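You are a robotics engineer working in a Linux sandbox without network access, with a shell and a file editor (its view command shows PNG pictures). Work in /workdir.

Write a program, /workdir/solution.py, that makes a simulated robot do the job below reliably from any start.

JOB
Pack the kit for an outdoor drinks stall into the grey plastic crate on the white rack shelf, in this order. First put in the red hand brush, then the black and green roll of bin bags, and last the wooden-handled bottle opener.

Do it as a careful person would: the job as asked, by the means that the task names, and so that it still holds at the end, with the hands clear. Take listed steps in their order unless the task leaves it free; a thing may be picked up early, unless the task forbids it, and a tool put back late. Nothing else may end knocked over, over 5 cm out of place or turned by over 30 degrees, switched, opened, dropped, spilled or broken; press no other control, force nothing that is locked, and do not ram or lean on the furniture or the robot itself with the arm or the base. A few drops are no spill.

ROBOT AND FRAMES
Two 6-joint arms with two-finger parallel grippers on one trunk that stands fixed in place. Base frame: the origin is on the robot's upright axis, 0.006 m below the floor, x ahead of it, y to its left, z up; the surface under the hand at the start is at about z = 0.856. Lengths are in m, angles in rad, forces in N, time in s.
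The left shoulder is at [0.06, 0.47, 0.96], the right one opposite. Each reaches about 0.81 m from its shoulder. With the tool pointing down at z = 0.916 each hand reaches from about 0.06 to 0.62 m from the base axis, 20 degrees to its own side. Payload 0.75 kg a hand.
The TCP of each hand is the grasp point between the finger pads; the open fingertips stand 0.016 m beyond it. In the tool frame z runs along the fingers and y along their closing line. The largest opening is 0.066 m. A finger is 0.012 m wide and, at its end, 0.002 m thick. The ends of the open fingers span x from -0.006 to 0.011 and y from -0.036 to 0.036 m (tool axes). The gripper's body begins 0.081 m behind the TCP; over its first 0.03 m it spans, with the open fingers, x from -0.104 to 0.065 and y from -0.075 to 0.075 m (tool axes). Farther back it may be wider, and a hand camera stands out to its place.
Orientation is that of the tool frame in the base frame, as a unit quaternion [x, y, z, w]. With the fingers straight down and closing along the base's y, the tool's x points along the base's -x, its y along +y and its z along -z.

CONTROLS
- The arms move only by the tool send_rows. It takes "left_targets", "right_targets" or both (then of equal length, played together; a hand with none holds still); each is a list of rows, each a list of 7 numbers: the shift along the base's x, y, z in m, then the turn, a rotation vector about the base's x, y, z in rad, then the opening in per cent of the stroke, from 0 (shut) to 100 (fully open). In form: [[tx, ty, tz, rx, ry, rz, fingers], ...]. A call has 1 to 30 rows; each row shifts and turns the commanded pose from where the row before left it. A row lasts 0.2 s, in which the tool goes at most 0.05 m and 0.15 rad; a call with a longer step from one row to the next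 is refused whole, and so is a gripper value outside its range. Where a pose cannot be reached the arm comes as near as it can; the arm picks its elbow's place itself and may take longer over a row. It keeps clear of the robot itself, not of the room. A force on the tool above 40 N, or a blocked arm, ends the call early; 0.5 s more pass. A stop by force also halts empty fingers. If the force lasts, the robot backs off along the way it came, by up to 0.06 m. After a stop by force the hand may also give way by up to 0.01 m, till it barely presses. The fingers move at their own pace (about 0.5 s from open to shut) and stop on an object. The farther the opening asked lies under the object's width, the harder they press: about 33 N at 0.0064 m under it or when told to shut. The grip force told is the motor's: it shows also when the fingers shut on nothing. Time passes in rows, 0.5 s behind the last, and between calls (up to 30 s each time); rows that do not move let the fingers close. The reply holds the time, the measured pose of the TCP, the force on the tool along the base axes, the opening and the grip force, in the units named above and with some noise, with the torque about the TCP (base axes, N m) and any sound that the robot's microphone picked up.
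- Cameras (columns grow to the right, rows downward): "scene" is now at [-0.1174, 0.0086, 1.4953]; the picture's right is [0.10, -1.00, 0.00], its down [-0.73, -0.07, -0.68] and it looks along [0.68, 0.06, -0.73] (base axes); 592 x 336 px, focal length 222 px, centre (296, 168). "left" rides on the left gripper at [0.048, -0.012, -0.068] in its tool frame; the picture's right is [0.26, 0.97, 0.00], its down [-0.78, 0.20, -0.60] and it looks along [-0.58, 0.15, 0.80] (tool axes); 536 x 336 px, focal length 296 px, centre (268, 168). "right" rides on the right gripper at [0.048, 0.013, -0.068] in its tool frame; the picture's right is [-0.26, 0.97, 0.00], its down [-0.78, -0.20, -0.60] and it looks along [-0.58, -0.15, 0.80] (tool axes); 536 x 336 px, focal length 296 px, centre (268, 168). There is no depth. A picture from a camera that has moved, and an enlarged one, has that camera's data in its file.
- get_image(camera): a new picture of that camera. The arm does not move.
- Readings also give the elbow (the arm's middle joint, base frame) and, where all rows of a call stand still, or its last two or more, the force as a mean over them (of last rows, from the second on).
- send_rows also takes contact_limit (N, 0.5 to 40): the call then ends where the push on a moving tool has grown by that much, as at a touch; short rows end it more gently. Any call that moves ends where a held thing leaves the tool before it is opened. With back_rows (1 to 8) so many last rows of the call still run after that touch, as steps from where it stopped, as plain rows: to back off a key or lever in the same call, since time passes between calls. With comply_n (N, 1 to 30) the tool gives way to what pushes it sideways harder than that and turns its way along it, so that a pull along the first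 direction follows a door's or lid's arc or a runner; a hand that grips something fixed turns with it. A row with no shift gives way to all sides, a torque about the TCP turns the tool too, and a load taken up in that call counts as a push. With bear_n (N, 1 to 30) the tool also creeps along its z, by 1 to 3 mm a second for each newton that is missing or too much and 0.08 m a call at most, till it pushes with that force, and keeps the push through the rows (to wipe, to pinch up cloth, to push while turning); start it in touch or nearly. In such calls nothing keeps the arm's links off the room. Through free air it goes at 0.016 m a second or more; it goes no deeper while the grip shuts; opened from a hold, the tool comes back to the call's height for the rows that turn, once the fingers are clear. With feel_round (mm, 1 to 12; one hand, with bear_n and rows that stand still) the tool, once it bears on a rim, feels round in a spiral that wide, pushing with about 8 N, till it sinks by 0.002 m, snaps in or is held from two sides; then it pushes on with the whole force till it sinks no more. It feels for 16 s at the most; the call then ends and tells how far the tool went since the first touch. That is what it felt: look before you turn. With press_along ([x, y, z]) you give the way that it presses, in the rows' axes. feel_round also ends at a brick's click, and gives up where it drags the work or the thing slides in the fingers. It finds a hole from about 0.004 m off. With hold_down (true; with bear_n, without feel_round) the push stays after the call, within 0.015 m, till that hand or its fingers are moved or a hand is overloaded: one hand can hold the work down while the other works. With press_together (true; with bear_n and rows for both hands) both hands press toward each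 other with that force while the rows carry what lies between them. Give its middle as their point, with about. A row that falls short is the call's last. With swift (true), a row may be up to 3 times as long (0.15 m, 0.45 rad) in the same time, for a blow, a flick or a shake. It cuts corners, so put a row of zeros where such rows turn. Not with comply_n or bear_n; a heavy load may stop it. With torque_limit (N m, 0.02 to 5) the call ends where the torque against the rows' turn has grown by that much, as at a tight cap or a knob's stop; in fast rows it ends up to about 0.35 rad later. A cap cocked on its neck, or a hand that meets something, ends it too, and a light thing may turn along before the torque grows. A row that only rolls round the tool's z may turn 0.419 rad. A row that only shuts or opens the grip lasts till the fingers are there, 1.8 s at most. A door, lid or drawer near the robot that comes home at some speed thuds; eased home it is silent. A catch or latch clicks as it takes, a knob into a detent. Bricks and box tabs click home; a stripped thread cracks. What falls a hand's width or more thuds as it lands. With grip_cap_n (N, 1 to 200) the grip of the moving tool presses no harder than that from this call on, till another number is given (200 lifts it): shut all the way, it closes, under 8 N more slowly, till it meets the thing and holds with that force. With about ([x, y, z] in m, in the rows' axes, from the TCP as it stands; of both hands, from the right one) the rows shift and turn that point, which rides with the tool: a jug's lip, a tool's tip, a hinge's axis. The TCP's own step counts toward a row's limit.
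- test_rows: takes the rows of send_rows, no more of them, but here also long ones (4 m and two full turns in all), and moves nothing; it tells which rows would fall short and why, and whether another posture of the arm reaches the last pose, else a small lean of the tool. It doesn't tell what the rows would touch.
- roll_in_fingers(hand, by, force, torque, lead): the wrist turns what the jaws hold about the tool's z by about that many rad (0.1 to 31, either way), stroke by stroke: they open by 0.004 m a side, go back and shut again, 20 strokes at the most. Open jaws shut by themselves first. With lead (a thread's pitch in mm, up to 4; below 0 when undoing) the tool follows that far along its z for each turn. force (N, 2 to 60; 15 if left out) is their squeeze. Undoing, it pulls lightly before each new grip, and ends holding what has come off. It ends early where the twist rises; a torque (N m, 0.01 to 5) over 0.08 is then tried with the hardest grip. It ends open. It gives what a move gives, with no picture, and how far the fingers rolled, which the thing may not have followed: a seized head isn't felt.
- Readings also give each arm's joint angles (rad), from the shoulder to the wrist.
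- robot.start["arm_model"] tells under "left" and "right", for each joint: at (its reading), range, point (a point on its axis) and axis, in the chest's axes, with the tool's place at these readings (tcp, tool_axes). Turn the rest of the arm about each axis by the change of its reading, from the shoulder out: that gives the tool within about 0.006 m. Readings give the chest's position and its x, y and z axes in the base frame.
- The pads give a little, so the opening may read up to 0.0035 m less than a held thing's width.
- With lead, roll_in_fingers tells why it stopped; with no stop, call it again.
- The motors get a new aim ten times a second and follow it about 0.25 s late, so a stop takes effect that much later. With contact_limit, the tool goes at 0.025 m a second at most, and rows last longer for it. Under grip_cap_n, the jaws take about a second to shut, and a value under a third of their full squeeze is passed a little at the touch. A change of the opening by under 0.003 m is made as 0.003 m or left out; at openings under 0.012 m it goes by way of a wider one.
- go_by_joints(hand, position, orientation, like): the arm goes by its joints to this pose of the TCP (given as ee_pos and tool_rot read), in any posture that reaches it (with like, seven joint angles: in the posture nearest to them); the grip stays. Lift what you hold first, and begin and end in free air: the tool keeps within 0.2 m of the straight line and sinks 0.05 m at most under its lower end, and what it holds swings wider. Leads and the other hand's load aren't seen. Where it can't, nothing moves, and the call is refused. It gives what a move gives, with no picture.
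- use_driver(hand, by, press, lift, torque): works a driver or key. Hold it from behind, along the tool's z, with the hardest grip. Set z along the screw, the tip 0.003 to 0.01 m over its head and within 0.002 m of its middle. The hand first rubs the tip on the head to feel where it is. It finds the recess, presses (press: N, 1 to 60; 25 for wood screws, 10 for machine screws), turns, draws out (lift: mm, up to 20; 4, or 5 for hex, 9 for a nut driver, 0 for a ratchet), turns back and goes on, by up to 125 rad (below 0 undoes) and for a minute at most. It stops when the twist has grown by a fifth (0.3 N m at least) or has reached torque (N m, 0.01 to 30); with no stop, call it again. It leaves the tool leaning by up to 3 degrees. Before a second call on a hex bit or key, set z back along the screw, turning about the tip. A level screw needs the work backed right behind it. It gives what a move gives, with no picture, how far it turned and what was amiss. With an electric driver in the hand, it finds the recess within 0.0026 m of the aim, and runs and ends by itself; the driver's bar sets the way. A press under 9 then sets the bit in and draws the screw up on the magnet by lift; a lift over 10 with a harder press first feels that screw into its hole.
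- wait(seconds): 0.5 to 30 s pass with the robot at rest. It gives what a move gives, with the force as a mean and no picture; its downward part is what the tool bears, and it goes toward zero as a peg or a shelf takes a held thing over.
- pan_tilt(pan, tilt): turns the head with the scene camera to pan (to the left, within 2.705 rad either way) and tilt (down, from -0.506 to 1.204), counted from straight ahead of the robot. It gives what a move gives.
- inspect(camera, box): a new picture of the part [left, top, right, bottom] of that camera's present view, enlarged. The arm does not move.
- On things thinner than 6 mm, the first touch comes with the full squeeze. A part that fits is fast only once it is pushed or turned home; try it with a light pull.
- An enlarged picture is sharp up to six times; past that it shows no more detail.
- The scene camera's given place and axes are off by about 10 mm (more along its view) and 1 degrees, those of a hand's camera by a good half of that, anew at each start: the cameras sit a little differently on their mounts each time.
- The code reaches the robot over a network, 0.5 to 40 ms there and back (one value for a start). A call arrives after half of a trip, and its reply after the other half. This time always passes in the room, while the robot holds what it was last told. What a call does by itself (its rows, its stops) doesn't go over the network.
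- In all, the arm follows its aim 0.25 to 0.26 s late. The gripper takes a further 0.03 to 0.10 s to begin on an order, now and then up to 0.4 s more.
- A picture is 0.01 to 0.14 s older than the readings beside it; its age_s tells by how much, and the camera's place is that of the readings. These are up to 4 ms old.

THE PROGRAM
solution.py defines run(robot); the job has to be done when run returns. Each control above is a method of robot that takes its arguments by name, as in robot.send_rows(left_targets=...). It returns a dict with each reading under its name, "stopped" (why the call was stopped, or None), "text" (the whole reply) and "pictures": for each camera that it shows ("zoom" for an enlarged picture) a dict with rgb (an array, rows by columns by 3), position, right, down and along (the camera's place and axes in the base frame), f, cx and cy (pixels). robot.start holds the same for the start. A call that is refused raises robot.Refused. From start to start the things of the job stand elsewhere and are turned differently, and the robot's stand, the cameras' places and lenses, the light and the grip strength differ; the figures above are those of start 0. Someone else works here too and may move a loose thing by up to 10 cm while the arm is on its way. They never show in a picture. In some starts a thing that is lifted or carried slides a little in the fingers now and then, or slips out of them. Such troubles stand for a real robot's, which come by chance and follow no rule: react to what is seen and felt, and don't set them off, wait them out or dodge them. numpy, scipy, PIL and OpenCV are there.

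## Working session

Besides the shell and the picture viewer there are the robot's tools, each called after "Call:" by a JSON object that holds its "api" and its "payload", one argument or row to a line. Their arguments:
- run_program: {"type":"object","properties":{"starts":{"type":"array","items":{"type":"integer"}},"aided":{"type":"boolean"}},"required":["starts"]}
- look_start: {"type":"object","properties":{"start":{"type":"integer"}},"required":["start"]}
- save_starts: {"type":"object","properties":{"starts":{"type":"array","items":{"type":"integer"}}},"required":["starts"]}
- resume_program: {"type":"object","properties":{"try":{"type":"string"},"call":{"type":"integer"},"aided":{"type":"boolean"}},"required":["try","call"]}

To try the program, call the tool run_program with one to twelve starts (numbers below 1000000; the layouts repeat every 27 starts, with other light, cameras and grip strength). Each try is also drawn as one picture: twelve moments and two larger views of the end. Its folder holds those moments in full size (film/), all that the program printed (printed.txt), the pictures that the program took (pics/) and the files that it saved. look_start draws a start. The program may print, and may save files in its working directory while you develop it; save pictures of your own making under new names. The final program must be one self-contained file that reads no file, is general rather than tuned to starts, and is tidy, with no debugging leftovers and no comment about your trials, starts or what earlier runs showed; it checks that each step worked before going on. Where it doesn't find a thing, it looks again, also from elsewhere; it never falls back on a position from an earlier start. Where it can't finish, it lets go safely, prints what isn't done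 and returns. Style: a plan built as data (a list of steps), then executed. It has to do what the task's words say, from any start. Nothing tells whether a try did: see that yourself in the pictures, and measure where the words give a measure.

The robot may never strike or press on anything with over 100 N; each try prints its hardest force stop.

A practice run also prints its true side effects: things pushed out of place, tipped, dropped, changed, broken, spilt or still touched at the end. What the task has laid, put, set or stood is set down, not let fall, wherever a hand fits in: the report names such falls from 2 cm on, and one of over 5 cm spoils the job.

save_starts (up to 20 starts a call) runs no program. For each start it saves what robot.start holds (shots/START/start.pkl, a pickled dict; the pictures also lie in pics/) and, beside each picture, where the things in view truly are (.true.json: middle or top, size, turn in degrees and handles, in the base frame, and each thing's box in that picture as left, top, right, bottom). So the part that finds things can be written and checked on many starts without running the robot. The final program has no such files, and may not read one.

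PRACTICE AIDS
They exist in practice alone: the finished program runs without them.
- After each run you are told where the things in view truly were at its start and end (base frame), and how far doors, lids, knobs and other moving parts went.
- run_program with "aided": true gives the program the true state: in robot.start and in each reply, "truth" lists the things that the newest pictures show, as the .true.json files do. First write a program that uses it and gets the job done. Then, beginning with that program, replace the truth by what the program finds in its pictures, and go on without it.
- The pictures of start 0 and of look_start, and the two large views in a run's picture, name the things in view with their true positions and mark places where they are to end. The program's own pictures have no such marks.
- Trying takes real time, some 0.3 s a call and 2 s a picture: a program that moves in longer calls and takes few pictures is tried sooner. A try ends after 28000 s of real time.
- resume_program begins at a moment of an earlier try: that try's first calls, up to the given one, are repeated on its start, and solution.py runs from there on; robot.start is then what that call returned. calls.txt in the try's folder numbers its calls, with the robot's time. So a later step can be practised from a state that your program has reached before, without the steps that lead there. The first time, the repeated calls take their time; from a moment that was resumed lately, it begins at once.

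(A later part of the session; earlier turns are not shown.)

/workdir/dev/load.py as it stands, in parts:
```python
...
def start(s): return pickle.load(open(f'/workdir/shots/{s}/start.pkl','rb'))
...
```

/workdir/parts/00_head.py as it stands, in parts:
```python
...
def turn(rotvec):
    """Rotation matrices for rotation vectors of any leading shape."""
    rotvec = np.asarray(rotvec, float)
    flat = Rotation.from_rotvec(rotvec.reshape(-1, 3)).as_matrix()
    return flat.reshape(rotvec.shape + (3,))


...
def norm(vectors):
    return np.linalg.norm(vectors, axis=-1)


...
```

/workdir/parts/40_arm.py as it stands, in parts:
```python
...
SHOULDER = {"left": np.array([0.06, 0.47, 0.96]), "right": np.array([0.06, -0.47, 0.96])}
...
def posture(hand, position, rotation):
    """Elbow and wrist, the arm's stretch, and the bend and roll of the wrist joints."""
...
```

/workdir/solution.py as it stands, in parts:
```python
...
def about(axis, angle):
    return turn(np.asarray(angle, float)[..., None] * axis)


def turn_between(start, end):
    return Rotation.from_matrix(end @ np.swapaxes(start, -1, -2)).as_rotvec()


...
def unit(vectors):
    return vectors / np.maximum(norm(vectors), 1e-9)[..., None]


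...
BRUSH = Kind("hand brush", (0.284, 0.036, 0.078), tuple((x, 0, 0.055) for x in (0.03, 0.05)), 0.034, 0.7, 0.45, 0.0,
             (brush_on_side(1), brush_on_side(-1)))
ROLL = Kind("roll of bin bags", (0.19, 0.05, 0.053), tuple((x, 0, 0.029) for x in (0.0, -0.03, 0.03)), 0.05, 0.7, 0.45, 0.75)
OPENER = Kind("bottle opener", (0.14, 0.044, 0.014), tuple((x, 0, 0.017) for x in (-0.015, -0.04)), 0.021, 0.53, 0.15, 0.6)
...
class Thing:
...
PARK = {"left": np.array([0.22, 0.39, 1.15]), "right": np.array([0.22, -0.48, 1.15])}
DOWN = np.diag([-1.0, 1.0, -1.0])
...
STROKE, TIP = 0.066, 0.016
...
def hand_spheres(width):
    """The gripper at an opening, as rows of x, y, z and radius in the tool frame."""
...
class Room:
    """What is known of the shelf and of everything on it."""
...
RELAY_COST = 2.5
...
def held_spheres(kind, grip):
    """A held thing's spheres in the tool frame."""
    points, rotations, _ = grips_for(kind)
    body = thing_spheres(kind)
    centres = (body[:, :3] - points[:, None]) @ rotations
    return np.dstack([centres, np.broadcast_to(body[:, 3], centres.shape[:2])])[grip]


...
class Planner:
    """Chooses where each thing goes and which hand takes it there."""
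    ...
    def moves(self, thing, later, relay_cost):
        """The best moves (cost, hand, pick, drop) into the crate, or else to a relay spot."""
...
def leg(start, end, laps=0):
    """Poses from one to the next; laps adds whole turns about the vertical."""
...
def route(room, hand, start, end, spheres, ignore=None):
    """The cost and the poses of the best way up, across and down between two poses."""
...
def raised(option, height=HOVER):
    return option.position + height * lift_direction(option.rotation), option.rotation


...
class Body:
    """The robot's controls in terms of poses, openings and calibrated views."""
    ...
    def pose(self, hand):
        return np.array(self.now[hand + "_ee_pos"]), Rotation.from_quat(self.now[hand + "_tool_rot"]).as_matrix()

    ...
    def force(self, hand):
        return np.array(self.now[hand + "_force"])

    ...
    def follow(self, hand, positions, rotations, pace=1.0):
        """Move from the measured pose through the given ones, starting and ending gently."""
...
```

```bash
cd /workdir; cat parts/60_body.py dev/aided.py dev/load.py dev/t3.py dev/mont.py
```

```text
# ---------------------------------------------------------------- the robot

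class Slipped(Trouble):
    """The held thing left the fingers."""


class Body:
    """The robot's controls in terms of poses, openings and calibrated views."""

    def __init__(self, robot):
        self.robot = robot
        self.now = dict(robot.start)
        self.opening = {hand: STROKE for hand in SHOULDER}
        self.mount = {camera: np.zeros(6) for camera in ("scene", "left", "right")}
        self.first_view = View.of(robot.start["pictures"]["scene"])
        self.first_head = robot.start["head pan, tilt"]

    def call(self, control, **arguments):
        try:
            reply = getattr(self.robot, control)(**arguments)
        except self.robot.Refused as refusal:
            raise Trouble(f"{control} was refused: {refusal}") from None
        self.now.update(reply)
        return reply

    def pose(self, hand):
        return np.array(self.now[hand + "_ee_pos"]), Rotation.from_quat(self.now[hand + "_tool_rot"]).as_matrix()

    def width(self, hand):
        return self.now[hand + "_width"]

    def force(self, hand):
        return np.array(self.now[hand + "_force"])

    def send(self, hand, steps):
        fingers = float(np.clip(100 * self.opening[hand] / STROKE, 0, 100))
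        rows = [[*map(float, step), fingers] for step in steps]
        for first in range(0, len(rows), 30):
            reply = self.call("send_rows", **{hand + "_targets": rows[first:first + 30]})
            self.now[hand + "_force"] = reply.get(hand + "_mean force", reply[hand + "_force"])
            if reply["stopped"]:
                raise (Slipped if "left the tool" in reply["stopped"] else Trouble)(reply["stopped"])

    def follow(self, hand, positions, rotations, pace=1.0):
        """Move from the measured pose through the given ones, starting and ending gently."""
        position, rotation = self.pose(hand)
        positions, rotations = np.concatenate([[position], positions]), np.concatenate([[rotation], rotations])
        shifts, turns = np.diff(positions, axis=0), turn_between(rotations[:-1], rotations[1:])
        lengths = np.maximum(norm(shifts) / 0.03, norm(turns) / 0.135) + 1e-6
        marks = np.concatenate([[0], np.cumsum(lengths)])
        count = int(marks[-1] / pace) + (3 if marks[-1] > pace else 1)
        speeds = np.minimum(np.minimum(np.arange(1, count + 1), np.arange(count, 0, -1)), 3)
        stops = np.concatenate([[0], np.cumsum(speeds)]) / speeds.sum() * marks[-1]
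        index = np.clip(np.searchsorted(marks, stops) - 1, 0, len(lengths) - 1)
        share = ((stops - marks[index]) / lengths[index])[:, None]
        points, frames = positions[index] + share * shifts[index], turn(share * turns[index]) @ rotations[index]
        steps = np.column_stack([np.diff(points, axis=0), turn_between(frames[:-1], frames[1:])])
        self.send(hand, np.concatenate([steps, np.zeros((2, 6))]))

    def go(self, hand, position, rotation, pace=1.0):
        positions, rotations = leg(self.pose(hand), (position, rotation))
        self.follow(hand, positions, eased(hand, positions, rotations), pace)

    def set_fingers(self, hand, width, stages=1):
        start = self.width(hand)
        for share in np.arange(1, stages + 1) / stages:
            self.opening[hand] = start + share * (width - start)
            self.send(hand, np.zeros((2, 6)))

    def touch(self, hand, position, rotation, above, below):
        """Come down on a pose in small steps till the hand stalls; how high it then is."""
        up = lift_direction(rotation)

        def height():
            return (self.pose(hand)[0] - position) @ up

        self.go(hand, position + above * up, rotation, 0.4)
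        free = self.force(hand) @ up
        while height() > -below:
            before = height()
            self.go(hand, position + (before - 0.005) * up, rotation)
            push = self.force(hand) @ up - free
            if before - height() < 0.002 or push > 12:
                break
        return height()

    def turn_head(self, pan, tilt):
        self.call("pan_tilt", pan=float(pan), tilt=float(np.clip(tilt, -0.5, 1.2)))

    def look_at(self, points):
        """An enlarged view of the head camera that takes in the given points."""
        (pan, tilt), (first_pan, first_tilt) = self.now["head pan, tilt"], self.first_head
        turned = about(Z, pan) @ about(Y, tilt - first_tilt) @ about(Z, -first_pan)
        whole = self.first_view
        lever = 0.1 * whole.axes[:, 2]
        whole = replace(whole, axes=turned @ whole.axes, position=whole.position + turned @ lever - lever)
        pixels = whole.mounted(self.mount["scene"]).project(np.asarray(points))
        low = np.clip(pixels.min(0), 0, whole.size - 40)
        high = np.clip(pixels.max(0), low + 40, whole.size)
        reply = self.call("inspect", camera="scene", box=[int(value) for value in (*low, *high)])
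        return View.of(reply["pictures"]["zoom"]).mounted(self.mount["scene"])

    def hand_view(self, hand):
        return View.of(self.call("get_image", camera=hand)["pictures"][hand]).mounted(self.mount[hand])

import pickle
np.set_printoptions(precision=3,suppress=True,linewidth=200)
def around(p,half,top): return p[:3]+grid((-half,half),(-half,half),(0,top))
def run(robot):
    B=Body(robot); LOG=[]; out=open('out.txt','w'); TR={}
    def say(*a): print(*a,file=out,flush=True)
    oc=B.call
    def call(c,**k):
        r=oc(c,**k)
        for t in r.get('truth',[]): TR[t['name']]=t
        if r['pictures']: LOG.append(dict(tag=B.tag,pics=r['pictures'],truth=dict(TR),now={k:v for k,v in B.now.items() if k not in('pictures','truth','arm_model')},mount=dict(B.mount)))
        if 'short' in r['text'] or 'sound' in r['text']: say('TEXT',[l for l in r['text'].split('\n') if 'short' in l or 'sound' in l])
        return r
    B.call=call; B.tag='cal'
    def tp(n):
        t=TR[n]; return np.array([*t['centre'][:2],TR['order crate']['foot_top_z'][0],np.radians(t['yaw'])])
    try:
        for h in SHOULDER: B.go(h,PARK[h],DOWN)
        B.turn_head(0,0.8)
        v=B.look_at([[0.17,0.42,0.9],[0.2,-0.58,0.85],[0.9,0.4,1.05]])
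        sc,cr=search_crate(v,np.array([0.6,0.08,0.85]),0.24,np.arange(0,np.pi,0.06))
        corners=placed(grid((-.22,.22),(-.17,.17),(0,.18)),cr); d=cr[:3]+.09*Z-v.position
        pan,tilt=np.arctan2(d[1],d[0]),np.arctan2(-d[2],norm(d[:2])); vs=[]
        for a in ((pan+.55,tilt),(pan,tilt-.28),(pan-.55,tilt),(0,tilt+.28),(0,.8)):
            B.turn_head(*a); vs.append(B.look_at(corners))
        cr,m,sup=fit_crate(vs,cr,np.array([.05,.05,.03,.1,.01,.01,.02,.02,.02,.02])); B.mount['scene']=m
        say('crate err',(cr-tp('order crate'))[:3]*1000,np.degrees(wrap(cr[3]-tp('order crate')[3],np.pi)),sup)
        room=Room(tp('order crate')); order=[BRUSH,ROLL,OPENER]
        cur=TR.get('right curtain') or dict(axis=[1,0],centre=[.57,.58]); ax=unit(np.array(cur['axis'][:2])); post=np.array(cur['centre'][:2])+0.03*ax-0.133*np.array([-ax[1],ax[0]])
        room.pillars=[(post,0.06,2)]; room.edge=np.r_[ax,post@ax-0.29]; pl=Planner(room)
        for k in order: room.things[k.name]=Thing(k,tp(k.name))
        def travel(h,end,sp,ign=None,pace=1):
            c,path=route(room,h,B.pose(h),end,sp,ign); B.follow(h,*path,pace); say('  route %.1f'%c,'err',(B.pose(h)[0]-path[0][-1])*1000,np.degrees(turn_between(path[1][-1],B.pose(h)[1])),'F',B.force(h))
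        og=B.go
        def touch(h,o,a,b):
            tr=[]
            def go(*x): og(*x); up=lift_direction(o.rotation); tr.append('%.1f/%.0f'%((B.pose(h)[0]-o.position)@up*1000,B.force(h)@up))
            B.go=go
            try: B.touch(h,o.position,o.rotation,a,b)
            finally: B.go=og; say('  touch',' '.join(tr),'F',B.force(h),'str %.3f'%posture(h,*B.pose(h))[2])
        def rel(h,k,tag):
            B.tag=tag+' '+k.name; p,R=B.pose(h); B.look_at(around(p-.05*Z,.15,.2)); t=TR[k.name]
            say('  ',tag,'rel',np.round((np.array(t['centre'])-p)@R*1000),'dyaw %.0f'%np.degrees(wrap(np.radians(t['yaw'])-np.arctan2(R[0,1],-R[1,1]),np.pi)),'tilt',t['tilt'],np.array(t['foot_top_z'])-room.shelf,'w',B.width(h),B.now[h+'_grasp_force'])
        for i,k in enumerate(order):
          relay=0
          for it in range(4):
            B.tag='shelf '+k.name; B.look_at(around(tp(k.name),.15,.08)); th=room.things[k.name]=Thing(k,tp(k.name)); room.crate=tp('order crate')
            c,h,p,d=pl.moves(th,[room.things[q.name] for q in order[i+1:]],RELAY_COST+30*relay)[0][0]; inc=room.in_crate(d.pose)
            say(k.name,h,'crate' if inc else 'relay','cost %.1f'%c,'pitch %.0f'%np.degrees(np.arcsin(grips_for(k)[1][p.grip][0,2])),'lean',p.lean,d.lean,'expect rel',np.round((Z*k.size[2]/2-grips_for(k)[0][p.grip])@grips_for(k)[1][p.grip]*1000))
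            B.opening[h]=STROKE; travel(h,raised(p,.09),hand_spheres(STROKE)); B.go(h,*raised(p,.055),.5)
            B.tag='hover '+k.name; B.hand_view(h)
            if norm(tp(k.name)[:2]-th.pose[:2])>.004: say('  MOVED',tp(k.name)-th.pose); travel(h,(PARK[h],DOWN),hand_spheres(STROKE)); continue
            B.opening[h]=opening(k,True)
            if k is OPENER: touch(h,p,.015,.012)
            else: B.go(h,*raised(p,.03),.4); B.go(h,*raised(p,0),.4)
            rel(h,k,'open'); B.set_fingers(h,0); rel(h,k,'shut')
            try:
                B.go(h,*raised(p),.3); rel(h,k,'lifted')
                travel(h,raised(d),np.concatenate([hand_spheres(k.grip_width),held_spheres(k,p.grip)]),k.name,.7); rel(h,k,'over')
                touch(h,d,.025,.012); rel(h,k,'down')
            except Slipped as e:
                say('  SLIP',e); B.opening[h]=STROKE; travel(h,(PARK[h],DOWN),hand_spheres(STROKE)); continue
            B.set_fingers(h,opening(k,False),3 if k.laid else 1); B.go(h,*raised(d,.06),.3)
            B.tag='left '+k.name; B.hand_view(h); t=TR[k.name]
            say('  rest',local(np.array(t['centre']),d.pose)*1000,np.degrees(wrap(np.radians(t['yaw'])-d.pose[3])),t['tilt'],'crate',(tp('order crate')-room.crate)*1000)
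            room.things[k.name]=Thing(packed_kind(k,d.lean) if inc else k,np.r_[tp(k.name)[:2],d.pose[2],tp(k.name)[3]])
            travel(h,(PARK[h],DOWN),hand_spheres(opening(k,False))); relay+=1
            if inc: break
        B.tag='end'; B.look_at(corners)
    except Exception as e:
        import traceback; say(traceback.format_exc()[-600:])
    pickle.dump(LOG,open('log.pkl','wb'))
import glob,pickle,json,sys,time,os
sys.path.insert(0,'/workdir/dev')
for f in sorted(glob.glob('/workdir/parts/[0-8]*.py')): exec(compile(open(f).read(),f,'exec'))
from mont import mont
np.set_printoptions(precision=3,suppress=True,linewidth=200)
NAMES={'brush':'hand brush','roll':'roll of bin bags','opener':'bottle opener','crate':'order crate'}
def true_thing(s,n):
    for k in range(s%27,40,27):
        for t in json.load(open(f'/workdir/shots/{k}/pics/000_scene.true.json'))['things']:
            if t['name']==NAMES.get(n,n): return t
def true_pose(s,n):
    t=true_thing(s,n); return np.array([*t['centre'][:2],true_thing(s,'crate')['foot_top_z'][0],np.radians(t['yaw'])])
def perr(p,t,per=np.pi): return np.round(np.r_[(p[:3]-t[:3])*1000,np.degrees(wrap(p[3]-t[3],per))],1)
def start(s): return pickle.load(open(f'/workdir/shots/{s}/start.pkl','rb'))
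def dots(im,px,col,r=0):
    for u in px.reshape(-1,2):
        if abs(u).max()<5000: cv2.circle(im,(int(round(u[0])),int(round(u[1]))),r,col,-1)
    return im
from load import *
def run(s):
    room=Room(true_pose(s,'crate'))
    for n,k in (('brush',BRUSH),('roll',ROLL),('opener',OPENER)): room.things[k.name]=Thing(k,true_pose(s,n))
    cur=true_thing(s,'right curtain') or dict(axis=[1,0],centre=[.57,.58]); ax=np.array(cur['axis'][:2]); ax/=norm(ax); lat=np.array([-ax[1],ax[0]])
    post=np.array(cur['centre'][:2])+0.03*ax-0.133*lat
    room.pillars=[(post,0.06,2)]; room.edge=np.r_[ax,post@ax-0.29]
    pl=Planner(room); out=[]
    order=[BRUSH,ROLL,OPENER]
    for i,k in enumerate(order):
      for it in range(3):
        t0=time.time(); th=room.things[k.name]
        mv=pl.moves(th,[room.things[q.name] for q in order[i+1:]],RELAY_COST+30*it)
        if not mv: out.append(k.name+' NONE'); break
        best=None
        for c,h,p,d in mv[0]:
            sp=np.concatenate([hand_spheres(k.grip_width),held_spheres(k,p.grip)])
            rc,path=route(room,h,raised(p),raised(d),sp,k.name)
            if best is None or c+rc<best[0]: best=(c+rc,c,h,p,d,path,sp)
        _,c,h,p,d,path,sp=best
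        if path is None: out.append('NOPATH'); break
        g=room.gap(*arm_spheres(h,*path,sp),k.name).min()
        gd=room.gap(*pl.swept(k,d[None]),k.name).min(); gp=room.gap(*arm_spheres(h,p.position,p.rotation,hand_spheres(opening(k,True))),k.name)
        inc=room.in_crate(d.pose)
        out.append(h[0]+'~' if not inc else f"{k.name.split()[-1][:3]} {h[0]}{'>' if inc else '~'} c{c:.0f} p{np.degrees(np.arcsin(grips_for(k)[1][p.grip][0,2])):.0f} l{np.degrees(p.lean):.0f}/{np.degrees(d.lean):.0f} g{min(gp,.099)*1000:.0f}/{g*1000:.0f}/{gd*1000:.0f}"+(f' {time.time()-t0:.0f}s' if i==0 else ''))
        room.things[k.name]=Thing(packed_kind(k,d.lean) if inc else k,d.pose)
        if inc: break
    print(s,' | '.join(out),flush=True)
    im=np.full((200,200,3),255,np.uint8)
    def poly(pose,h,col): 
        q=placed(np.array([[a*h[0],b*h[1],0] for a,b in((-1,-1),(1,-1),(1,1),(-1,1))]),pose)-room.crate[:3]
        cv2.polylines(im,[np.int32(100-q[:,1::-1]*400)],True,col,1,cv2.LINE_AA)
    poly(room.crate,CRATE_INNER,(0,0,0))
    for k,col in zip(order,((255,0,0),(0,150,0),(150,90,0))): poly(room.things[k.name].pose,np.array(room.things[k.name].kind.size)/2,col)
    cv2.putText(im,str(s),(2,14),0,.5,(0,0,0)); return im
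if __name__=='__main__':
    from multiprocessing import Pool
    with Pool(2) as P: ims=P.map(run,[int(a) for a in sys.argv[1:]] or range(27),1)
    mont(ims,'pics/a.png',7)
import sys
from PIL import Image
def mont(files,out,cols=2,scale=1.0):
    ims=[Image.open(f) if isinstance(f,str) else Image.fromarray(f) for f in files]
    w=int(max(i.width for i in ims)*scale); h=int(max(i.height for i in ims)*scale)
    rows=(len(ims)+cols-1)//cols
    im=Image.new('RGB',(w*cols,h*rows))
    for k,i in enumerate(ims):
        im.paste(i.resize((int(i.width*scale),int(i.height*scale)),Image.LANCZOS),(w*(k%cols),h*(k//cols)))
    im.save(out)
if __name__=='__main__':
    mont(sys.argv[4:],sys.argv[1],int(sys.argv[2]),float(sys.argv[3]))
```

View /workdir/runs/007_start0/film.png

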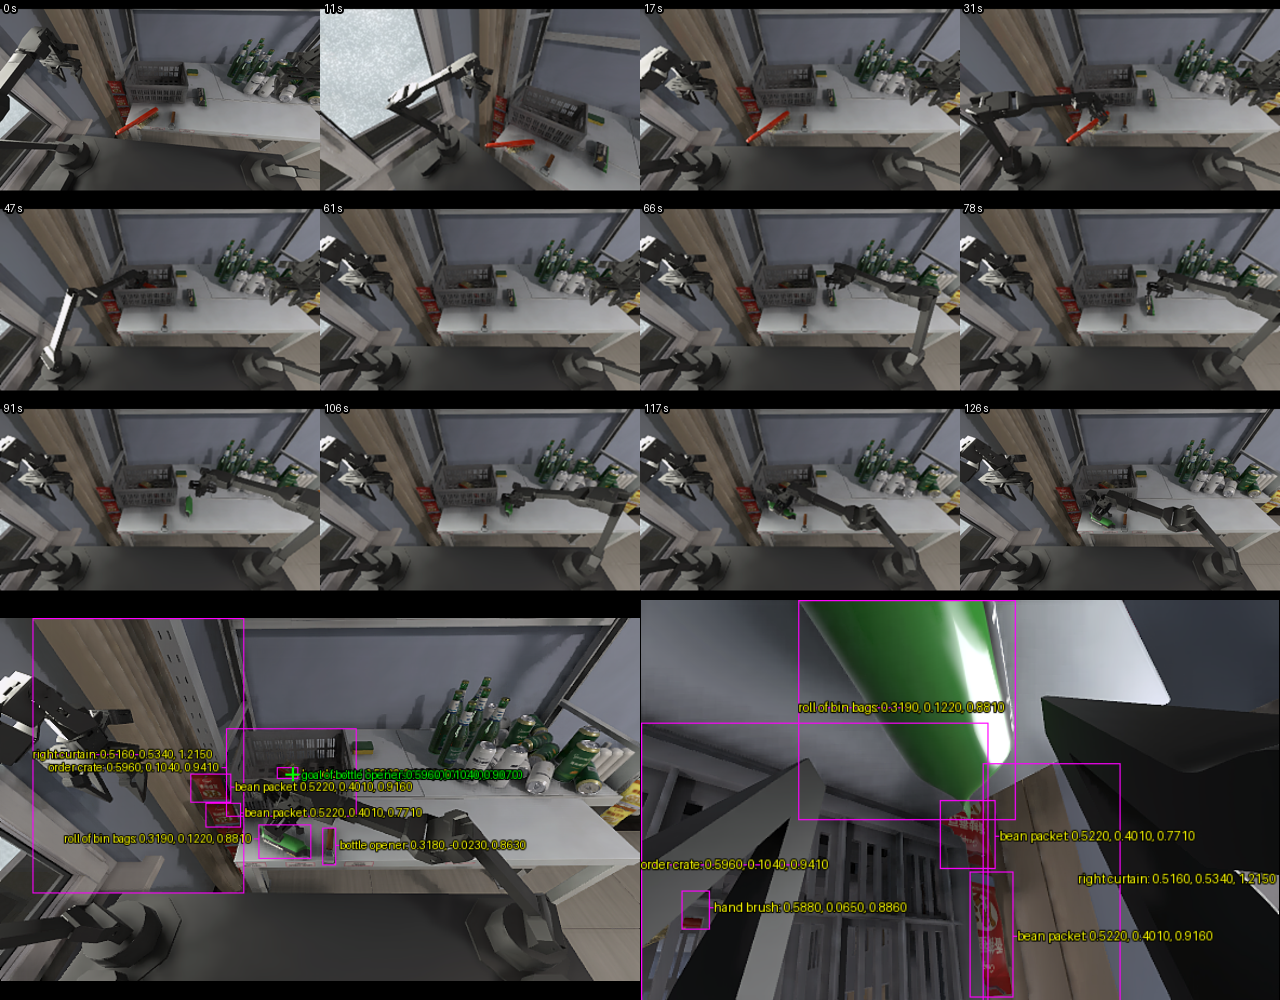

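```bash
cd /workdir; cat runs/007_start0/printed.txt | cut -c1-400 | head -40; tail -30 runs/007_start12/calls.txt | cut -c1-400; ls runs/007_start0/film runs/007_start0/pics | head -60
```

```text
25 34.5 s inspect
26 41.5 s send_rows
27 44.0 s send_rows
28 44.0 s inspect
29 46.0 s send_rows
30 47.1 s send_rows
31 48.2 s send_rows
32 48.3 s inspect
33 49.4 s send_rows
34 50.5 s send_rows
35 51.7 s send_rows
36 54.2 s send_rows
37 54.2 s get_image
38 60.2 s send_rows
39 60.3 s inspect
40 67.3 s send_rows
41 69.2 s send_rows
42 69.3 s get_image
43 71.2 s send_rows
44 73.2 s send_rows
45 73.2 s inspect
46 74.4 s send_rows
47 74.5 s inspect
48 77.0 s send_rows
49 77.0 s inspect
50 83.8 s send_rows
51 90.3 s send_rows
52 91.9 s send_rows
53 91.9 s inspect
54 93.1 s send_rows
runs/007_start0/film:
00_0s.png
01_11s.png
02_17s.png
03_31s.png
04_47s.png
05_61s.png
06_66s.png
07_78s.png
08_91s.png
09_106s.png
10_117s.png
11_126s.png

runs/007_start0/pics:
000_left.json
000_left.png
000_right.json
000_right.png
000_scene.json
000_scene.png
005_zoom.json
005_zoom.png
008_zoom.json
008_zoom.png
010_zoom.json
010_zoom.png
012_zoom.json
012_zoom.png
014_zoom.json
014_zoom.png
017_zoom.json
017_zoom.png
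018_zoom.json
018_zoom.png
022_left.json
022_left.png
026_zoom.json
026_zoom.png
028_zoom.json
028_zoom.png
030_zoom.json
030_zoom.png
034_zoom.json
034_zoom.png
039_zoom.json
039_zoom.png
045_left.json
045_left.png
048_zoom.json
048_zoom.png
052_right.json
052_right.png
055_zoom.json
055_zoom.png
059_right.json
059_right.png
063_zoom.json
063_zoom.png
065_zoom.json
```

```bash
cd /workdir; export OMP_NUM_THREADS=1 OPENBLAS_NUM_THREADS=1; cat > dev/t4.py <<'E'
from load import *
st=start(0); AM=st['arm_model']
print(AM['left'])
def fk(hand,q):
    m=AM[hand]; J=m['joints'] if 'joints' in m else m
    R=np.eye(3); t=np.zeros(3); axs=[];pts=[]
    for j,a in zip(J,q):
        ax=R@np.array(j['axis']); p=R@np.array(j['point'])+t
        axs.append(ax); pts.append(p)
        Q=turn(ax*(a-j['at'])); R=Q@R; t=Q@(t-p)+p
    tcp=R@np.array(m['tcp'])+t
    return tcp,np.array([np.r_[np.cross(a,tcp-p),a] for a,p in zip(axs,pts)]).T
if __name__=='__main__':
  for run in ('007_start0','007_start12'):
    L=pickle.load(open(f'runs/{run}/log.pkl','rb'))
    last={}
    for e in L:
        n=e['now']
        for h in SHOULDER:
            q=np.array(n[h+'_joint angles'])
            if h in last and abs(q-last[h]).max()<0.01: continue
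            last[h]=q
            tcp,J=fk(h,q); w=np.r_[n[h+'_force'],n[h+'_wrist_torque']]
            R=Rotation.from_quat(n[h+'_tool_rot']).as_matrix()
            print(e['tag'][:12].ljust(12),h[0],'str %.3f'%posture(h,np.array(n[h+'_ee_pos']),R)[2],'|F| %4.1f'%norm(w[:3]),np.round(J.T@w,2),np.round(q,2))
E
python dev/t4.py
```

```text
{'at': [0.00262, -0.33615, 0.0, 1.58825, -0.00175, 1.89979, 0.00227], 'range': [[-3.05433, 3.05433], [-1.81514, 1.22173], [0.0, 0.0], [0.03491, 3.10669], [-3.05433, 3.05433], [-1.8326, 2.19911], [-3.05433, 3.05433]], 'point': [[0.06, 0.47, -0.048], [0.06, 0.47, 0.0], [0.06, 0.47, 0.0], [0.0172, 0.4701, 0.3029], [0.2072, 0.4696, 0.3655], [0.3021, 0.4694, 0.3969], [0.3011, 0.4696, 0.2921]], 'axis': [[0.0, 0.0, -1.0], [0.0025, 1.0, 0.0], [0.0, 0.0, 0.0], [0.0025, 1.0, 0.0], [-0.9496, 0.0024, -0.3134], [0.002, 1.0, 0.0017], [0.0102, -0.0017, 0.9999]], 'slides': [False, False, False, False, False, False, False], 'tcp': [0.3002, 0.4697, 0.1971], 'tool_axes': [[-1.0, -0.0012, 0.0094], [-0.0011, 1.0, 0.0017], [-0.0094, 0.0017, -1.0]]}Traceback (most recent call last):
  File "/workdir/dev/t4.py", line 23, in <module>
    tcp,J=fk(h,q); w=np.r_[n[h+'_force'],n[h+'_wrist_torque']]
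          ~~^^^^^
  File "/workdir/dev/t4.py", line 8, in fk
    ax=R@np.array(j['axis']); p=R@np.array(j['point'])+t
                  ~^^^^^^^^
TypeError: string indices must be integers, not 'str'
```

```bash
cd /workdir; export OMP_NUM_THREADS=1 OPENBLAS_NUM_THREADS=1; python - <<'E'
s=open('dev/t4.py').read()
s=s.replace("print(AM['left'])\n","").replace("J=m['joints'] if 'joints' in m else m","J=[dict(at=a,axis=x,point=p) for a,x,p in zip(m['at'],m['axis'],m['point'])]")
open('dev/t4.py','w').write(s)
E
python dev/t4.py
```

```text
cal          l str 0.430 |F| 12.6 [-0.34 -0.04  0.   -3.59 -0.36 -2.28 -0.01] [ 0.45 -0.53  0.    1.76  0.    1.92  0.45]
cal          r str 0.424 |F| 13.5 [ 0.16  0.22  0.   -3.68  0.2  -2.41  0.11] [-0.07 -0.58  0.    1.79  0.    1.94 -0.07]
hover hand b l str 0.454 |F|  7.2 [ 0.12 -2.29  0.   -2.33  0.16 -0.2   0.02] [0.94 0.19 0.   1.64 0.   1.3  0.19]
open hand br l str 0.434 |F|  7.1 [ 0.26 -2.45  0.   -2.55  0.03 -0.45  0.01] [ 0.94  0.26  0.    1.74 -0.    1.15  0.18]
lifted hand  l str 0.448 |F| 11.9 [-0.05  4.38  0.    3.02  0.08 -0.41  0.01] [0.93 0.24 0.   1.67 0.   1.28 0.18]
over hand br l str 0.568 |F| 29.9 [ 1.1  -0.29  0.   -5.61  0.13 -4.91  0.04] [ 0.6   0.77  0.    0.9  -0.16  0.99  1.78]
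down hand br l str 0.565 |F| 20.4 [ 0.06  4.96  0.    6.49  0.05  3.64 -0.06] [ 0.57  0.77  0.    0.93 -0.07  0.89  1.72]
left hand br l str 0.558 |F| 27.8 [-0.18 -0.8   0.   -6.12 -0.09 -5.13  0.04] [ 0.57  0.69  0.    0.99 -0.08  0.92  1.72]
shelf roll o l str 0.454 |F| 12.2 [ 0.15  0.01  0.   -3.32  0.35 -2.12 -0.04] [ 0.41 -0.51  0.    1.64  0.06  2.    0.44]
hover roll o r str 0.504 |F|  8.0 [ 0.52 -3.35  0.   -3.   -0.3  -0.7  -0.09] [ 0.55  0.45  0.    1.37 -0.23  1.04  0.69]
shelf roll o r str 0.423 |F| 13.4 [ 0.18 -0.01  0.   -3.84  0.27 -2.33  0.03] [-0.07 -0.58  0.    1.79  0.    1.94 -0.06]
hover roll o r str 0.437 |F|  7.8 [-0.54 -3.08  0.   -2.97 -0.23 -0.61  0.06] [ 0.64  0.23  0.    1.73 -0.15  0.82  0.8 ]
open roll of r str 0.424 |F|  7.9 [-0.39 -3.23  0.   -3.15 -0.2  -0.74  0.05] [ 0.65  0.32  0.    1.79 -0.18  0.67  0.86]
lifted roll  r str 0.431 |F| 13.2 [ 0.25  5.83  0.    3.88  0.23  0.35 -0.04] [ 0.64  0.3   0.    1.76 -0.16  0.79  0.81]
shelf roll o r str 0.429 |F| 13.8 [ 0.17  0.01  0.   -3.89  0.36 -2.39  0.01] [-0.07 -0.58  0.    1.77  0.02  1.94 -0.06]
hover roll o r str 0.436 |F|  7.9 [-0.01 -3.05  0.   -3.07 -0.12 -0.67  0.07] [ 0.68  0.23  0.    1.73 -0.22  0.85  0.98]
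open roll of r str 0.424 |F|  7.7 [-0.29 -3.05  0.   -2.95 -0.28 -0.6   0.01] [ 0.69  0.32  0.    1.79 -0.25  0.7   1.03]
lifted roll  r str 0.430 |F| 13.6 [ 0.34  5.93  0.    4.1   0.41  0.34 -0.04] [ 0.69  0.29  0.    1.76 -0.22  0.82  1.  ]
over roll of r str 0.596 |F|  5.0 [ 0.26 -1.86  0.   -1.4   0.16 -0.46  0.02] [ 1.13  0.9   0.    0.56  0.07  1.28 -0.05]
down roll of r str 0.588 |F| 37.7 [-0.33  6.02  0.    9.29  0.01  7.04  0.03] [ 1.16  0.92  0.    0.68  0.    1.19 -0.03]
left roll of r str 0.591 |F|  9.9 [ 0.09  5.93  0.    3.62 -0.05  0.75 -0.01] [ 1.15  0.91  0.    0.64  0.01  1.22 -0.02]
cal          l str 0.430 |F| 14.0 [-0.28  0.29  0.   -3.71 -0.26 -2.3  -0.06] [ 0.46 -0.53  0.    1.76 -0.    1.92  0.46]
cal          r str 0.424 |F| 12.4 [ 0.19 -0.17  0.   -3.48  0.28 -1.63  0.04] [-0.06 -0.59  0.    1.79  0.    1.94 -0.07]
hover hand b l str 0.397 |F|  7.1 [-0.62 -2.26  0.   -2.35  0.08 -0.29 -0.01] [ 0.35  0.06  0.    1.91  0.36  0.96 -1.49]
open hand br l str 0.381 |F|  7.2 [ 0.06 -2.54  0.   -2.46  0.31 -0.23 -0.06] [ 0.35  0.16  0.    1.98  0.41  0.79 -1.57]
lifted hand  l str 0.392 |F| 12.6 [-0.12  4.62  0.    3.33 -0.53 -0.14  0.04] [ 0.35  0.12  0.    1.93  0.36  0.93 -1.49]
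over hand br l str 0.596 |F| 28.7 [-3.3   3.35  0.    5.39  0.35  5.34 -0.03] [ 0.56  0.98  0.    0.56 -0.65  1.34  0.17]
down hand br l str 0.590 |F|  7.3 [-0.16  3.01  0.    2.36  0.46  0.89 -0.08] [ 0.5   0.97  0.    0.66 -0.61  1.27  0.21]
left hand br l str 0.591 |F| 24.3 [ 2.22  0.92  0.   -2.87  0.15 -4.32  0.05] [ 0.55  0.93  0.    0.64 -0.62  1.27  0.2 ]
shelf roll o l str 0.460 |F| 13.3 [ 0.32  0.04  0.   -3.59  0.15 -2.4  -0.02] [ 0.52 -0.49  0.    1.61 -0.04  2.    0.53]
hover roll o r str 0.425 |F|  8.0 [-0.06 -2.61  0.   -2.83  0.09 -0.44 -0.03] [0.35 0.19 0.   1.78 0.14 1.04 2.35]
open roll of r str 0.406 |F|  7.8 [ 0.1  -2.72  0.   -2.82  0.16 -0.46 -0.03] [0.35 0.27 0.   1.87 0.15 0.87 2.32]
lifted roll  r str 0.419 |F| 13.2 [-0.17  5.06  0.    3.73 -0.27  0.02  0.03] [0.35 0.25 0.   1.81 0.14 1.01 2.34]
over roll of r str 0.602 |F| 18.6 [ 0.88 -1.89  0.   -3.15  0.01 -3.23 -0.04] [ 0.97  1.    0.    0.42 -0.2   1.65 -2.2 ]
```

```bash
cd /workdir; cat > dev/probe3.py <<'E'

np.set_printoptions(precision=3,suppress=True,linewidth=200)
def run(robot):
    B=Body(robot); out=open('out.txt','w')
    def say(*a): print(*a,file=out,flush=True)
    for h in SHOULDER: B.go(h,PARK[h],DOWN)
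    for h,az in (('left',-0.75),('right',0.95)):
        d=np.array([np.cos(az),np.sin(az),0]); R=about(Z,az)@about(Y,-0.7)@DOWN
        def P(s,el): return SHOULDER[h]+s*(d*np.cos(el)+Z*np.sin(el))+0.2*R[:,2]
        def go(s,el,pace=1):
            tag=''
            try: B.follow(h,*leg(B.pose(h),(P(s,el),R)),pace)
            except Trouble as e: tag='STOP'+str(e)[14:17]+('B' if 'back' in B.now['text'] else '')
            return '%.0f:%.0f%s'%(1000*posture(h,*B.pose(h))[2],norm(B.force(h))*np.sign(B.force(h)@d),tag)
        el=0.55
        say(h,go(.5,el))
        say(' out ',' '.join(go(s,el) for s in (.53,.55,.56,.57,.58,.59,.6)))
        say(' in  ',' '.join(go(s,el) for s in (.59,.58,.57,.56,.55,.53,.5)))
        for top in (.56,.575,.59):
            say(' fast',top,go(top,el),go(.5,el),go(.5,el))
        say(' slow',go(.59,el,.3),go(.5,el,.3),go(.5,el,.3))
        say(B.now['text'][-300:].replace('\n','|')) if 0 else None
        B.go(h,PARK[h],DOWN)
E
cat parts/[0-8]*.py dev/probe3.py > solution.py
```

```text
(no output)
```

Call:
{"api": "run_program", "payload": {
  "starts": [0,12,5,7]
}}

```text
start 0: the program ran to its end; ended at 104 s after 58 calls; force stops 1, the hardest at 40 N; side effects: none; picture: runs/008_start0/film.png
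truly, at the start (base frame, m): hand brush middle [0.264, 0.177, 0.895], turned -43.0 degrees; order crate middle [0.596, 0.104, 0.941], turned 94.0 degrees; roll of bin bags middle [0.533, -0.225, 0.883], turned 177.0 degrees; bottle opener middle [0.318, -0.023, 0.863], turned 176.0 degrees; right curtain middle [0.516, 0.534, 1.215], slid to 0.6446 (shut 0.0, open 0.806); bean packet middle [0.522, 0.401, 0.916], turned -89.0 degrees; ring pull middle [0.634, -0.59, 1.02], turned to -0.0 degrees (shut 0.0, open 85.0); ring pull middle [0.612, -0.688, 1.02], turned to -0.0 degrees (shut 0.0, open 85.0); wheat beer can middle [0.635, -0.591, 0.94], turned -101.0 degrees; wheat beer can middle [0.613, -0.688, 0.94], turned -109.0 degrees
truly, at the end (base frame, m): hand brush middle [0.264, 0.177, 0.895], turned -43.0 degrees; order crate middle [0.596, 0.104, 0.941], turned 94.0 degrees; roll of bin bags middle [0.533, -0.225, 0.883], turned 177.0 degrees; bottle opener middle [0.318, -0.023, 0.863], turned 176.0 degrees; right curtain middle [0.516, 0.534, 1.215], slid to 0.6446 (shut 0.0, open 0.806); bean packet middle [0.522, 0.401, 0.916], turned -89.0 degrees; ring pull middle [0.634, -0.59, 1.02], turned to -0.0 degrees (shut 0.0, open 85.0)
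truly, parts that move: right curtain slides from 0 (shut) to 806 (open) mm: 644.6 at the start, 644.6 to 644.6 on the way, 644.6 at the end; ring pull turns from 0 (shut) to 85 (open) degrees: -0 at the start, -0 to -0 on the way, -0 at the end; ring pull turns from 0 (shut) to 85 (open) degrees: -0 at the start, -0 to -0 on the way, -0 at the end; ring pull turns from 0 (shut) to 85 (open) degrees: -0 at the start, -0 to -0 on the way, -0 at the end

start 12: the program ran to its end; ended at 104 s after 58 calls; force stops 1, the hardest at 40 N; side effects: none; picture: runs/008_start12/film.png
truly, at the start (base frame, m): hand brush middle [0.425, 0.229, 0.884], turned 87.0 degrees; order crate middle [0.699, 0.171, 0.93], turned -18.0 degrees; roll of bin bags middle [0.444, -0.305, 0.872], turned -118.0 degrees; bottle opener middle [0.394, -0.124, 0.852], turned 179.0 degrees; right curtain middle [0.611, 0.589, 1.204], slid to 0.6446 (shut 0.0, open 0.806); ring pull middle [0.638, -0.542, 1.009], turned to -0.0 degrees (shut 0.0, open 85.0); ring pull middle [0.609, -0.637, 1.009], turned to -0.0 degrees (shut 0.0, open 85.0); bean packet middle [0.606, 0.455, 0.905], turned -94.0 degrees; wheat beer can middle [0.639, -0.542, 0.929], turned -106.0 degrees; wheat beer can middle [0.61, -0.637, 0.929], turned -114.0 degrees
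truly, at the end (base frame, m): hand brush middle [0.425, 0.229, 0.884], turned 87.0 degrees; order crate middle [0.699, 0.171, 0.93], turned -18.0 degrees; roll of bin bags middle [0.444, -0.305, 0.872], turned -118.0 degrees; bottle opener middle [0.394, -0.124, 0.852], turned 179.0 degrees; right curtain middle [0.611, 0.589, 1.204], slid to 0.6446 (shut 0.0, open 0.806)
truly, parts that move: right curtain slides from 0 (shut) to 806 (open) mm: 644.6 at the start, 644.6 to 644.6 on the way, 644.6 at the end; ring pull turns from 0 (shut) to 85 (open) degrees: -0 at the start, -0 to -0 on the way, -0 at the end; ring pull turns from 0 (shut) to 85 (open) degrees: -0 at the start, -0 to -0 on the way, -0 at the end

start 5: the program ran to its end; ended at 104 s after 58 calls; force stops 0; side effects: none; picture: runs/008_start5/film.png
truly, at the start (base frame, m): hand brush middle [0.232, 0.142, 0.88], turned -90.0 degrees; order crate middle [0.53, 0.065, 0.927], turned 27.0 degrees; roll of bin bags middle [0.455, -0.345, 0.868], turned 131.0 degrees; bottle opener middle [0.227, -0.173, 0.848], turned 112.0 degrees; right curtain middle [0.445, 0.496, 1.201], slid to 0.6446 (shut 0.0, open 0.806); bean packet middle [0.451, 0.363, 0.902], turned -90.0 degrees
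truly, at the end (base frame, m): hand brush middle [0.232, 0.142, 0.88], turned -90.0 degrees; order crate middle [0.53, 0.065, 0.927], turned 27.0 degrees; roll of bin bags middle [0.455, -0.345, 0.868], turned 131.0 degrees; bottle opener middle [0.227, -0.173, 0.848], turned 112.0 degrees; right curtain middle [0.445, 0.496, 1.201], slid to 0.6446 (shut 0.0, open 0.806); bean packet middle [0.451, 0.363, 0.902], turned -90.0 degrees; ring pull middle [0.557, -0.629, 1.005], turned to -0.0 degrees (shut 0.0, open 85.0); ring pull middle [0.534, -0.726, 1.005], turned to -0.0 degrees (shut 0.0, open 85.0); wheat beer can middle [0.558, -0.629, 0.925], turned -102.0 degrees
truly, parts that move: right curtain slides from 0 (shut) to 806 (open) mm: 644.6 at the start, 644.6 to 644.6 on the way, 644.6 at the end; ring pull turns from 0 (shut) to 85 (open) degrees: -0 at the start, -0 to -0 on the way, -0 at the end; ring pull turns from 0 (shut) to 85 (open) degrees: -0 at the start, -0 to -0 on the way, -0 at the end

start 7: the program ran to its end; ended at 103 s after 58 calls; force stops 0; side effects: none; picture: runs/008_start7/film.png
truly, at the start (base frame, m): hand brush middle [0.339, 0.193, 0.899], turned -81.0 degrees; order crate middle [0.617, 0.135, 0.945], turned -7.0 degrees; roll of bin bags middle [0.647, -0.254, 0.886], turned 80.0 degrees; bottle opener middle [0.326, -0.116, 0.867], turned -54.0 degrees; right curtain middle [0.476, 0.569, 1.219], slid to 0.6446 (shut 0.0, open 0.806); bean packet middle [0.492, 0.436, 0.92], turned -85.0 degrees; ring pull middle [0.676, -0.544, 1.024], turned to -0.0 degrees (shut 0.0, open 85.0); ring pull middle [0.662, -0.643, 1.024], turned to -0.0 degrees (shut 0.0, open 85.0); bean packet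 middle [0.492, 0.436, 0.775], turned -79.0 degrees; wheat beer can middle [0.677, -0.544, 0.943], turned -97.0 degrees
truly, at the end (base frame, m): hand brush middle [0.339, 0.193, 0.899], turned -81.0 degrees; order crate middle [0.617, 0.135, 0.945], turned -7.0 degrees; roll of bin bags middle [0.647, -0.254, 0.886], turned 80.0 degrees; bottle opener middle [0.326, -0.116, 0.867], turned -54.0 degrees; right curtain middle [0.476, 0.569, 1.219], slid to 0.6446 (shut 0.0, open 0.806); bean packet middle [0.492, 0.436, 0.92], turned -85.0 degrees
truly, parts that move: right curtain slides from 0 (shut) to 806 (open) mm: 644.6 at the start, 644.6 to 644.6 on the way, 644.6 at the end; ring pull turns from 0 (shut) to 85 (open) degrees: -0 at the start, -0 to -0 on the way, -0 at the end; ring pull turns from 0 (shut) to 85 (open) degrees: -0 at the start, -0 to -0 on the way, -0 at the end
```

```bash
cd /workdir; cat runs/008_start*/out.txt
```

```text
left 496:-18
 out  529:-22 549:-24 560:-26 569:-28 580:-30 591:-33 601:-31
 in   591:37 580:33 572:32 559:29 550:27 531:25 500:21
 fast 0.56 558:-25 502:21 502:19
 fast 0.575 572:-28 499:22 499:11
 fast 0.59 593:-32 499:21 499:8
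 slow 593:-34 499:22 499:7
right 495:-14
 out  529:-24 552:-25 559:-28 571:-30 580:-23 590:-35 600:-34
 in   591:38STOP 3  581:37 571:32 559:32 549:30 531:23 501:23
 fast 0.56 557:-27 503:24 501:24
 fast 0.575 573:-30 501:24 501:11
 fast 0.59 590:-34 500:23 500:14
 slow 587:-35 501:24 501:18
left 495:-17
 out  529:-21 549:-23 562:-26 569:-27 581:-29 591:-32 599:-32
 in   590:37 582:35 569:31 560:29 551:28 530:25 500:22
 fast 0.56 558:-25 502:22 500:22
 fast 0.575 574:-28 499:22 500:8
 fast 0.59 593:-32 499:22 499:8
 slow 593:-33 500:22 500:9
right 494:-16
 out  530:-24 550:-25 562:-28 569:-30 580:-32 591:-35 599:-35
 in   592:37STOP 3  582:37 570:33 561:31 550:29 530:26 499:23
 fast 0.56 558:-27 503:23 500:23
 fast 0.575 574:-30 501:23 501:11
 fast 0.59 589:-34 501:24 500:23
 slow 590:-36 499:23 499:-10
left 492:-17
 out  530:-21 549:-22 562:-25 569:-27 580:-29 591:-31 602:-30
 in   589:35 582:31 570:31 560:29 548:27 530:24 501:21
 fast 0.56 558:-24 502:22 501:19
 fast 0.575 574:-27 501:22 501:16
 fast 0.59 590:-30 499:21 499:8
 slow 592:-32 501:22 501:20
right 495:-14
 out  529:-21 551:-23 560:-25 571:-27 581:-29 591:-31 600:-30
 in   589:35 581:33 569:30 560:29 551:27 529:24 500:20
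 fast 0.56 558:-24 501:21 501:20
 fast 0.575 574:-27 500:21 500:11
 fast 0.59 592:-23 497:21 499:9
 slow 592:-32 501:22 501:15
left 493:-17
 out  531:-22 549:-23 561:-26 571:-28 580:-30 590:-32 600:-33
 in   590:36 582:35 569:32 561:30 550:27 529:24 502:22
 fast 0.56 556:-25 502:22 501:16
 fast 0.575 574:-28 502:22 502:20
 fast 0.59 586:-30 501:22 500:16
 slow 591:-33 500:22 501:16
right 494:-18
 out  532:-18 548:-25 562:-27 568:-29 581:-31 589:-34 600:-34
 in   590:38 580:35 572:34 561:31 550:29 530:26 500:22
 fast 0.56 559:-26 500:23 500:22
 fast 0.575 573:-30 502:23 502:21
 fast 0.59 588:-32 500:22 500:19
 slow 590:-35 499:22 500:7
```

```bash
cd /workdir; cat > dev/probe4.py <<'E'

np.set_printoptions(precision=1,suppress=True,linewidth=200)
def run(robot):
    B=Body(robot); out=open('out.txt','w')
    def say(*a): print(*a,file=out,flush=True)
    TR={t['name']:t for t in robot.start['truth']}
    def tp(n):
        t=TR[n]; return np.array([*t['centre'][:2],TR['order crate']['foot_top_z'][0],np.radians(t['yaw'])])
    room=Room(tp('order crate')); order=[BRUSH,ROLL,OPENER]
    cur=TR.get('right curtain'); ax=unit(np.array(cur['axis'][:2])); post=np.array(cur['centre'][:2])+0.03*ax-0.133*np.array([-ax[1],ax[0]])
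    room.pillars=[(post,0.06,2)]; room.edge=np.r_[ax,post@ax-0.29]; pl=Planner(room)
    for k in order: room.things[k.name]=Thing(k,tp(k.name))
    k=BRUSH; c,h,p,d=pl.moves(room.things[k.name],[room.things[q.name] for q in order[1:]],RELAY_COST)[0][0]
    cmd=list(B.pose(h)); osend=B.send
    def send(hand,steps):
        if len(steps)>12:
            say('TEST',robot.test_rows(left_targets=[[*map(float,s),100] for s in steps[:30]])['text'][:400])
        for i in range(0,len(steps),B.chunk):
            for s in steps[i:i+B.chunk]: cmd[0]=cmd[0]+s[:3]; cmd[1]=turn(s[3:])@cmd[1]
            t=B.now['t']; osend(hand,steps[i:i+B.chunk]); q,R=B.pose(h); e=posture(h,*cmd)
            say('dt %.1f str %.3f/%.3f bend %.2f'%(B.now['t']-t,e[2],posture(h,q,R)[2],e[3]),(q-cmd[0])*1000,np.degrees(turn_between(cmd[1],R)),B.now['text'].split('\n')[0][:150])
    B.send=send; B.chunk=30
    a,b=raised(p,.1),raised(d,.08)
    B.follow(h,*route(room,h,B.pose(h),a,hand_spheres(STROKE))[1])
    sp=np.concatenate([hand_spheres(k.grip_width),held_spheres(k,p.grip)])
    for B.chunk in (30,6):
        B.follow(h,*route(room,h,B.pose(h),b,sp,k.name)[1],.7)
        B.follow(h,*route(room,h,B.pose(h),a,sp,k.name)[1],.7)
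    say(B.now['text'])
E
cat parts/[0-8]*.py dev/probe4.py > solution.py
```

```text
(no output)
```

Call:
{"api": "run_program", "payload": {
  "starts": [0],
  "aided": true
}}

```text
start 0: the program ran to its end; ended at 51 s after 24 calls; force stops 0; side effects: none; picture: runs/009_start0/film.png
truly, at the start (base frame, m): hand brush middle [0.264, 0.177, 0.895], turned -43.0 degrees; order crate middle [0.596, 0.104, 0.941], turned 94.0 degrees; roll of bin bags middle [0.533, -0.225, 0.883], turned 177.0 degrees; bottle opener middle [0.318, -0.023, 0.863], turned 176.0 degrees; right curtain middle [0.516, 0.534, 1.215], slid to 0.6446 (shut 0.0, open 0.806); bean packet middle [0.522, 0.401, 0.916], turned -89.0 degrees; ring pull middle [0.634, -0.59, 1.02], turned to -0.0 degrees (shut 0.0, open 85.0); ring pull middle [0.612, -0.688, 1.02], turned to -0.0 degrees (shut 0.0, open 85.0); wheat beer can middle [0.635, -0.591, 0.94], turned -101.0 degrees; wheat beer can middle [0.613, -0.688, 0.94], turned -109.0 degrees
truly, at the end (base frame, m): hand brush middle [0.264, 0.177, 0.895], turned -43.0 degrees; order crate middle [0.596, 0.104, 0.941], turned 94.0 degrees; roll of bin bags middle [0.533, -0.225, 0.883], turned 177.0 degrees; bottle opener middle [0.318, -0.023, 0.863], turned 176.0 degrees; bean packet middle [0.522, 0.401, 0.916], turned -89.0 degrees; ring pull middle [0.634, -0.59, 1.02], turned to -0.0 degrees (shut 0.0, open 85.0); ring pull middle [0.612, -0.688, 1.02], turned to -0.0 degrees (shut 0.0, open 85.0); wheat beer can middle [0.635, -0.591, 0.94], turned -101.0 degrees; bean packet middle [0.522, 0.401, 0.771], turned -83.0 degrees; wheat beer can middle [0.613, -0.688, 0.94], turned -109.0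 degrees
truly, parts that move: right curtain slides from 0 (shut) to 806 (open) mm: 644.6 at the start, 644.6 to 644.6 on the way, 644.6 at the end; ring pull turns from 0 (shut) to 85 (open) degrees: -0 at the start, -0 to -0 on the way, -0 at the end; ring pull turns from 0 (shut) to 85 (open) degrees: -0 at the start, -0 to -0 on the way, -0 at the end
```

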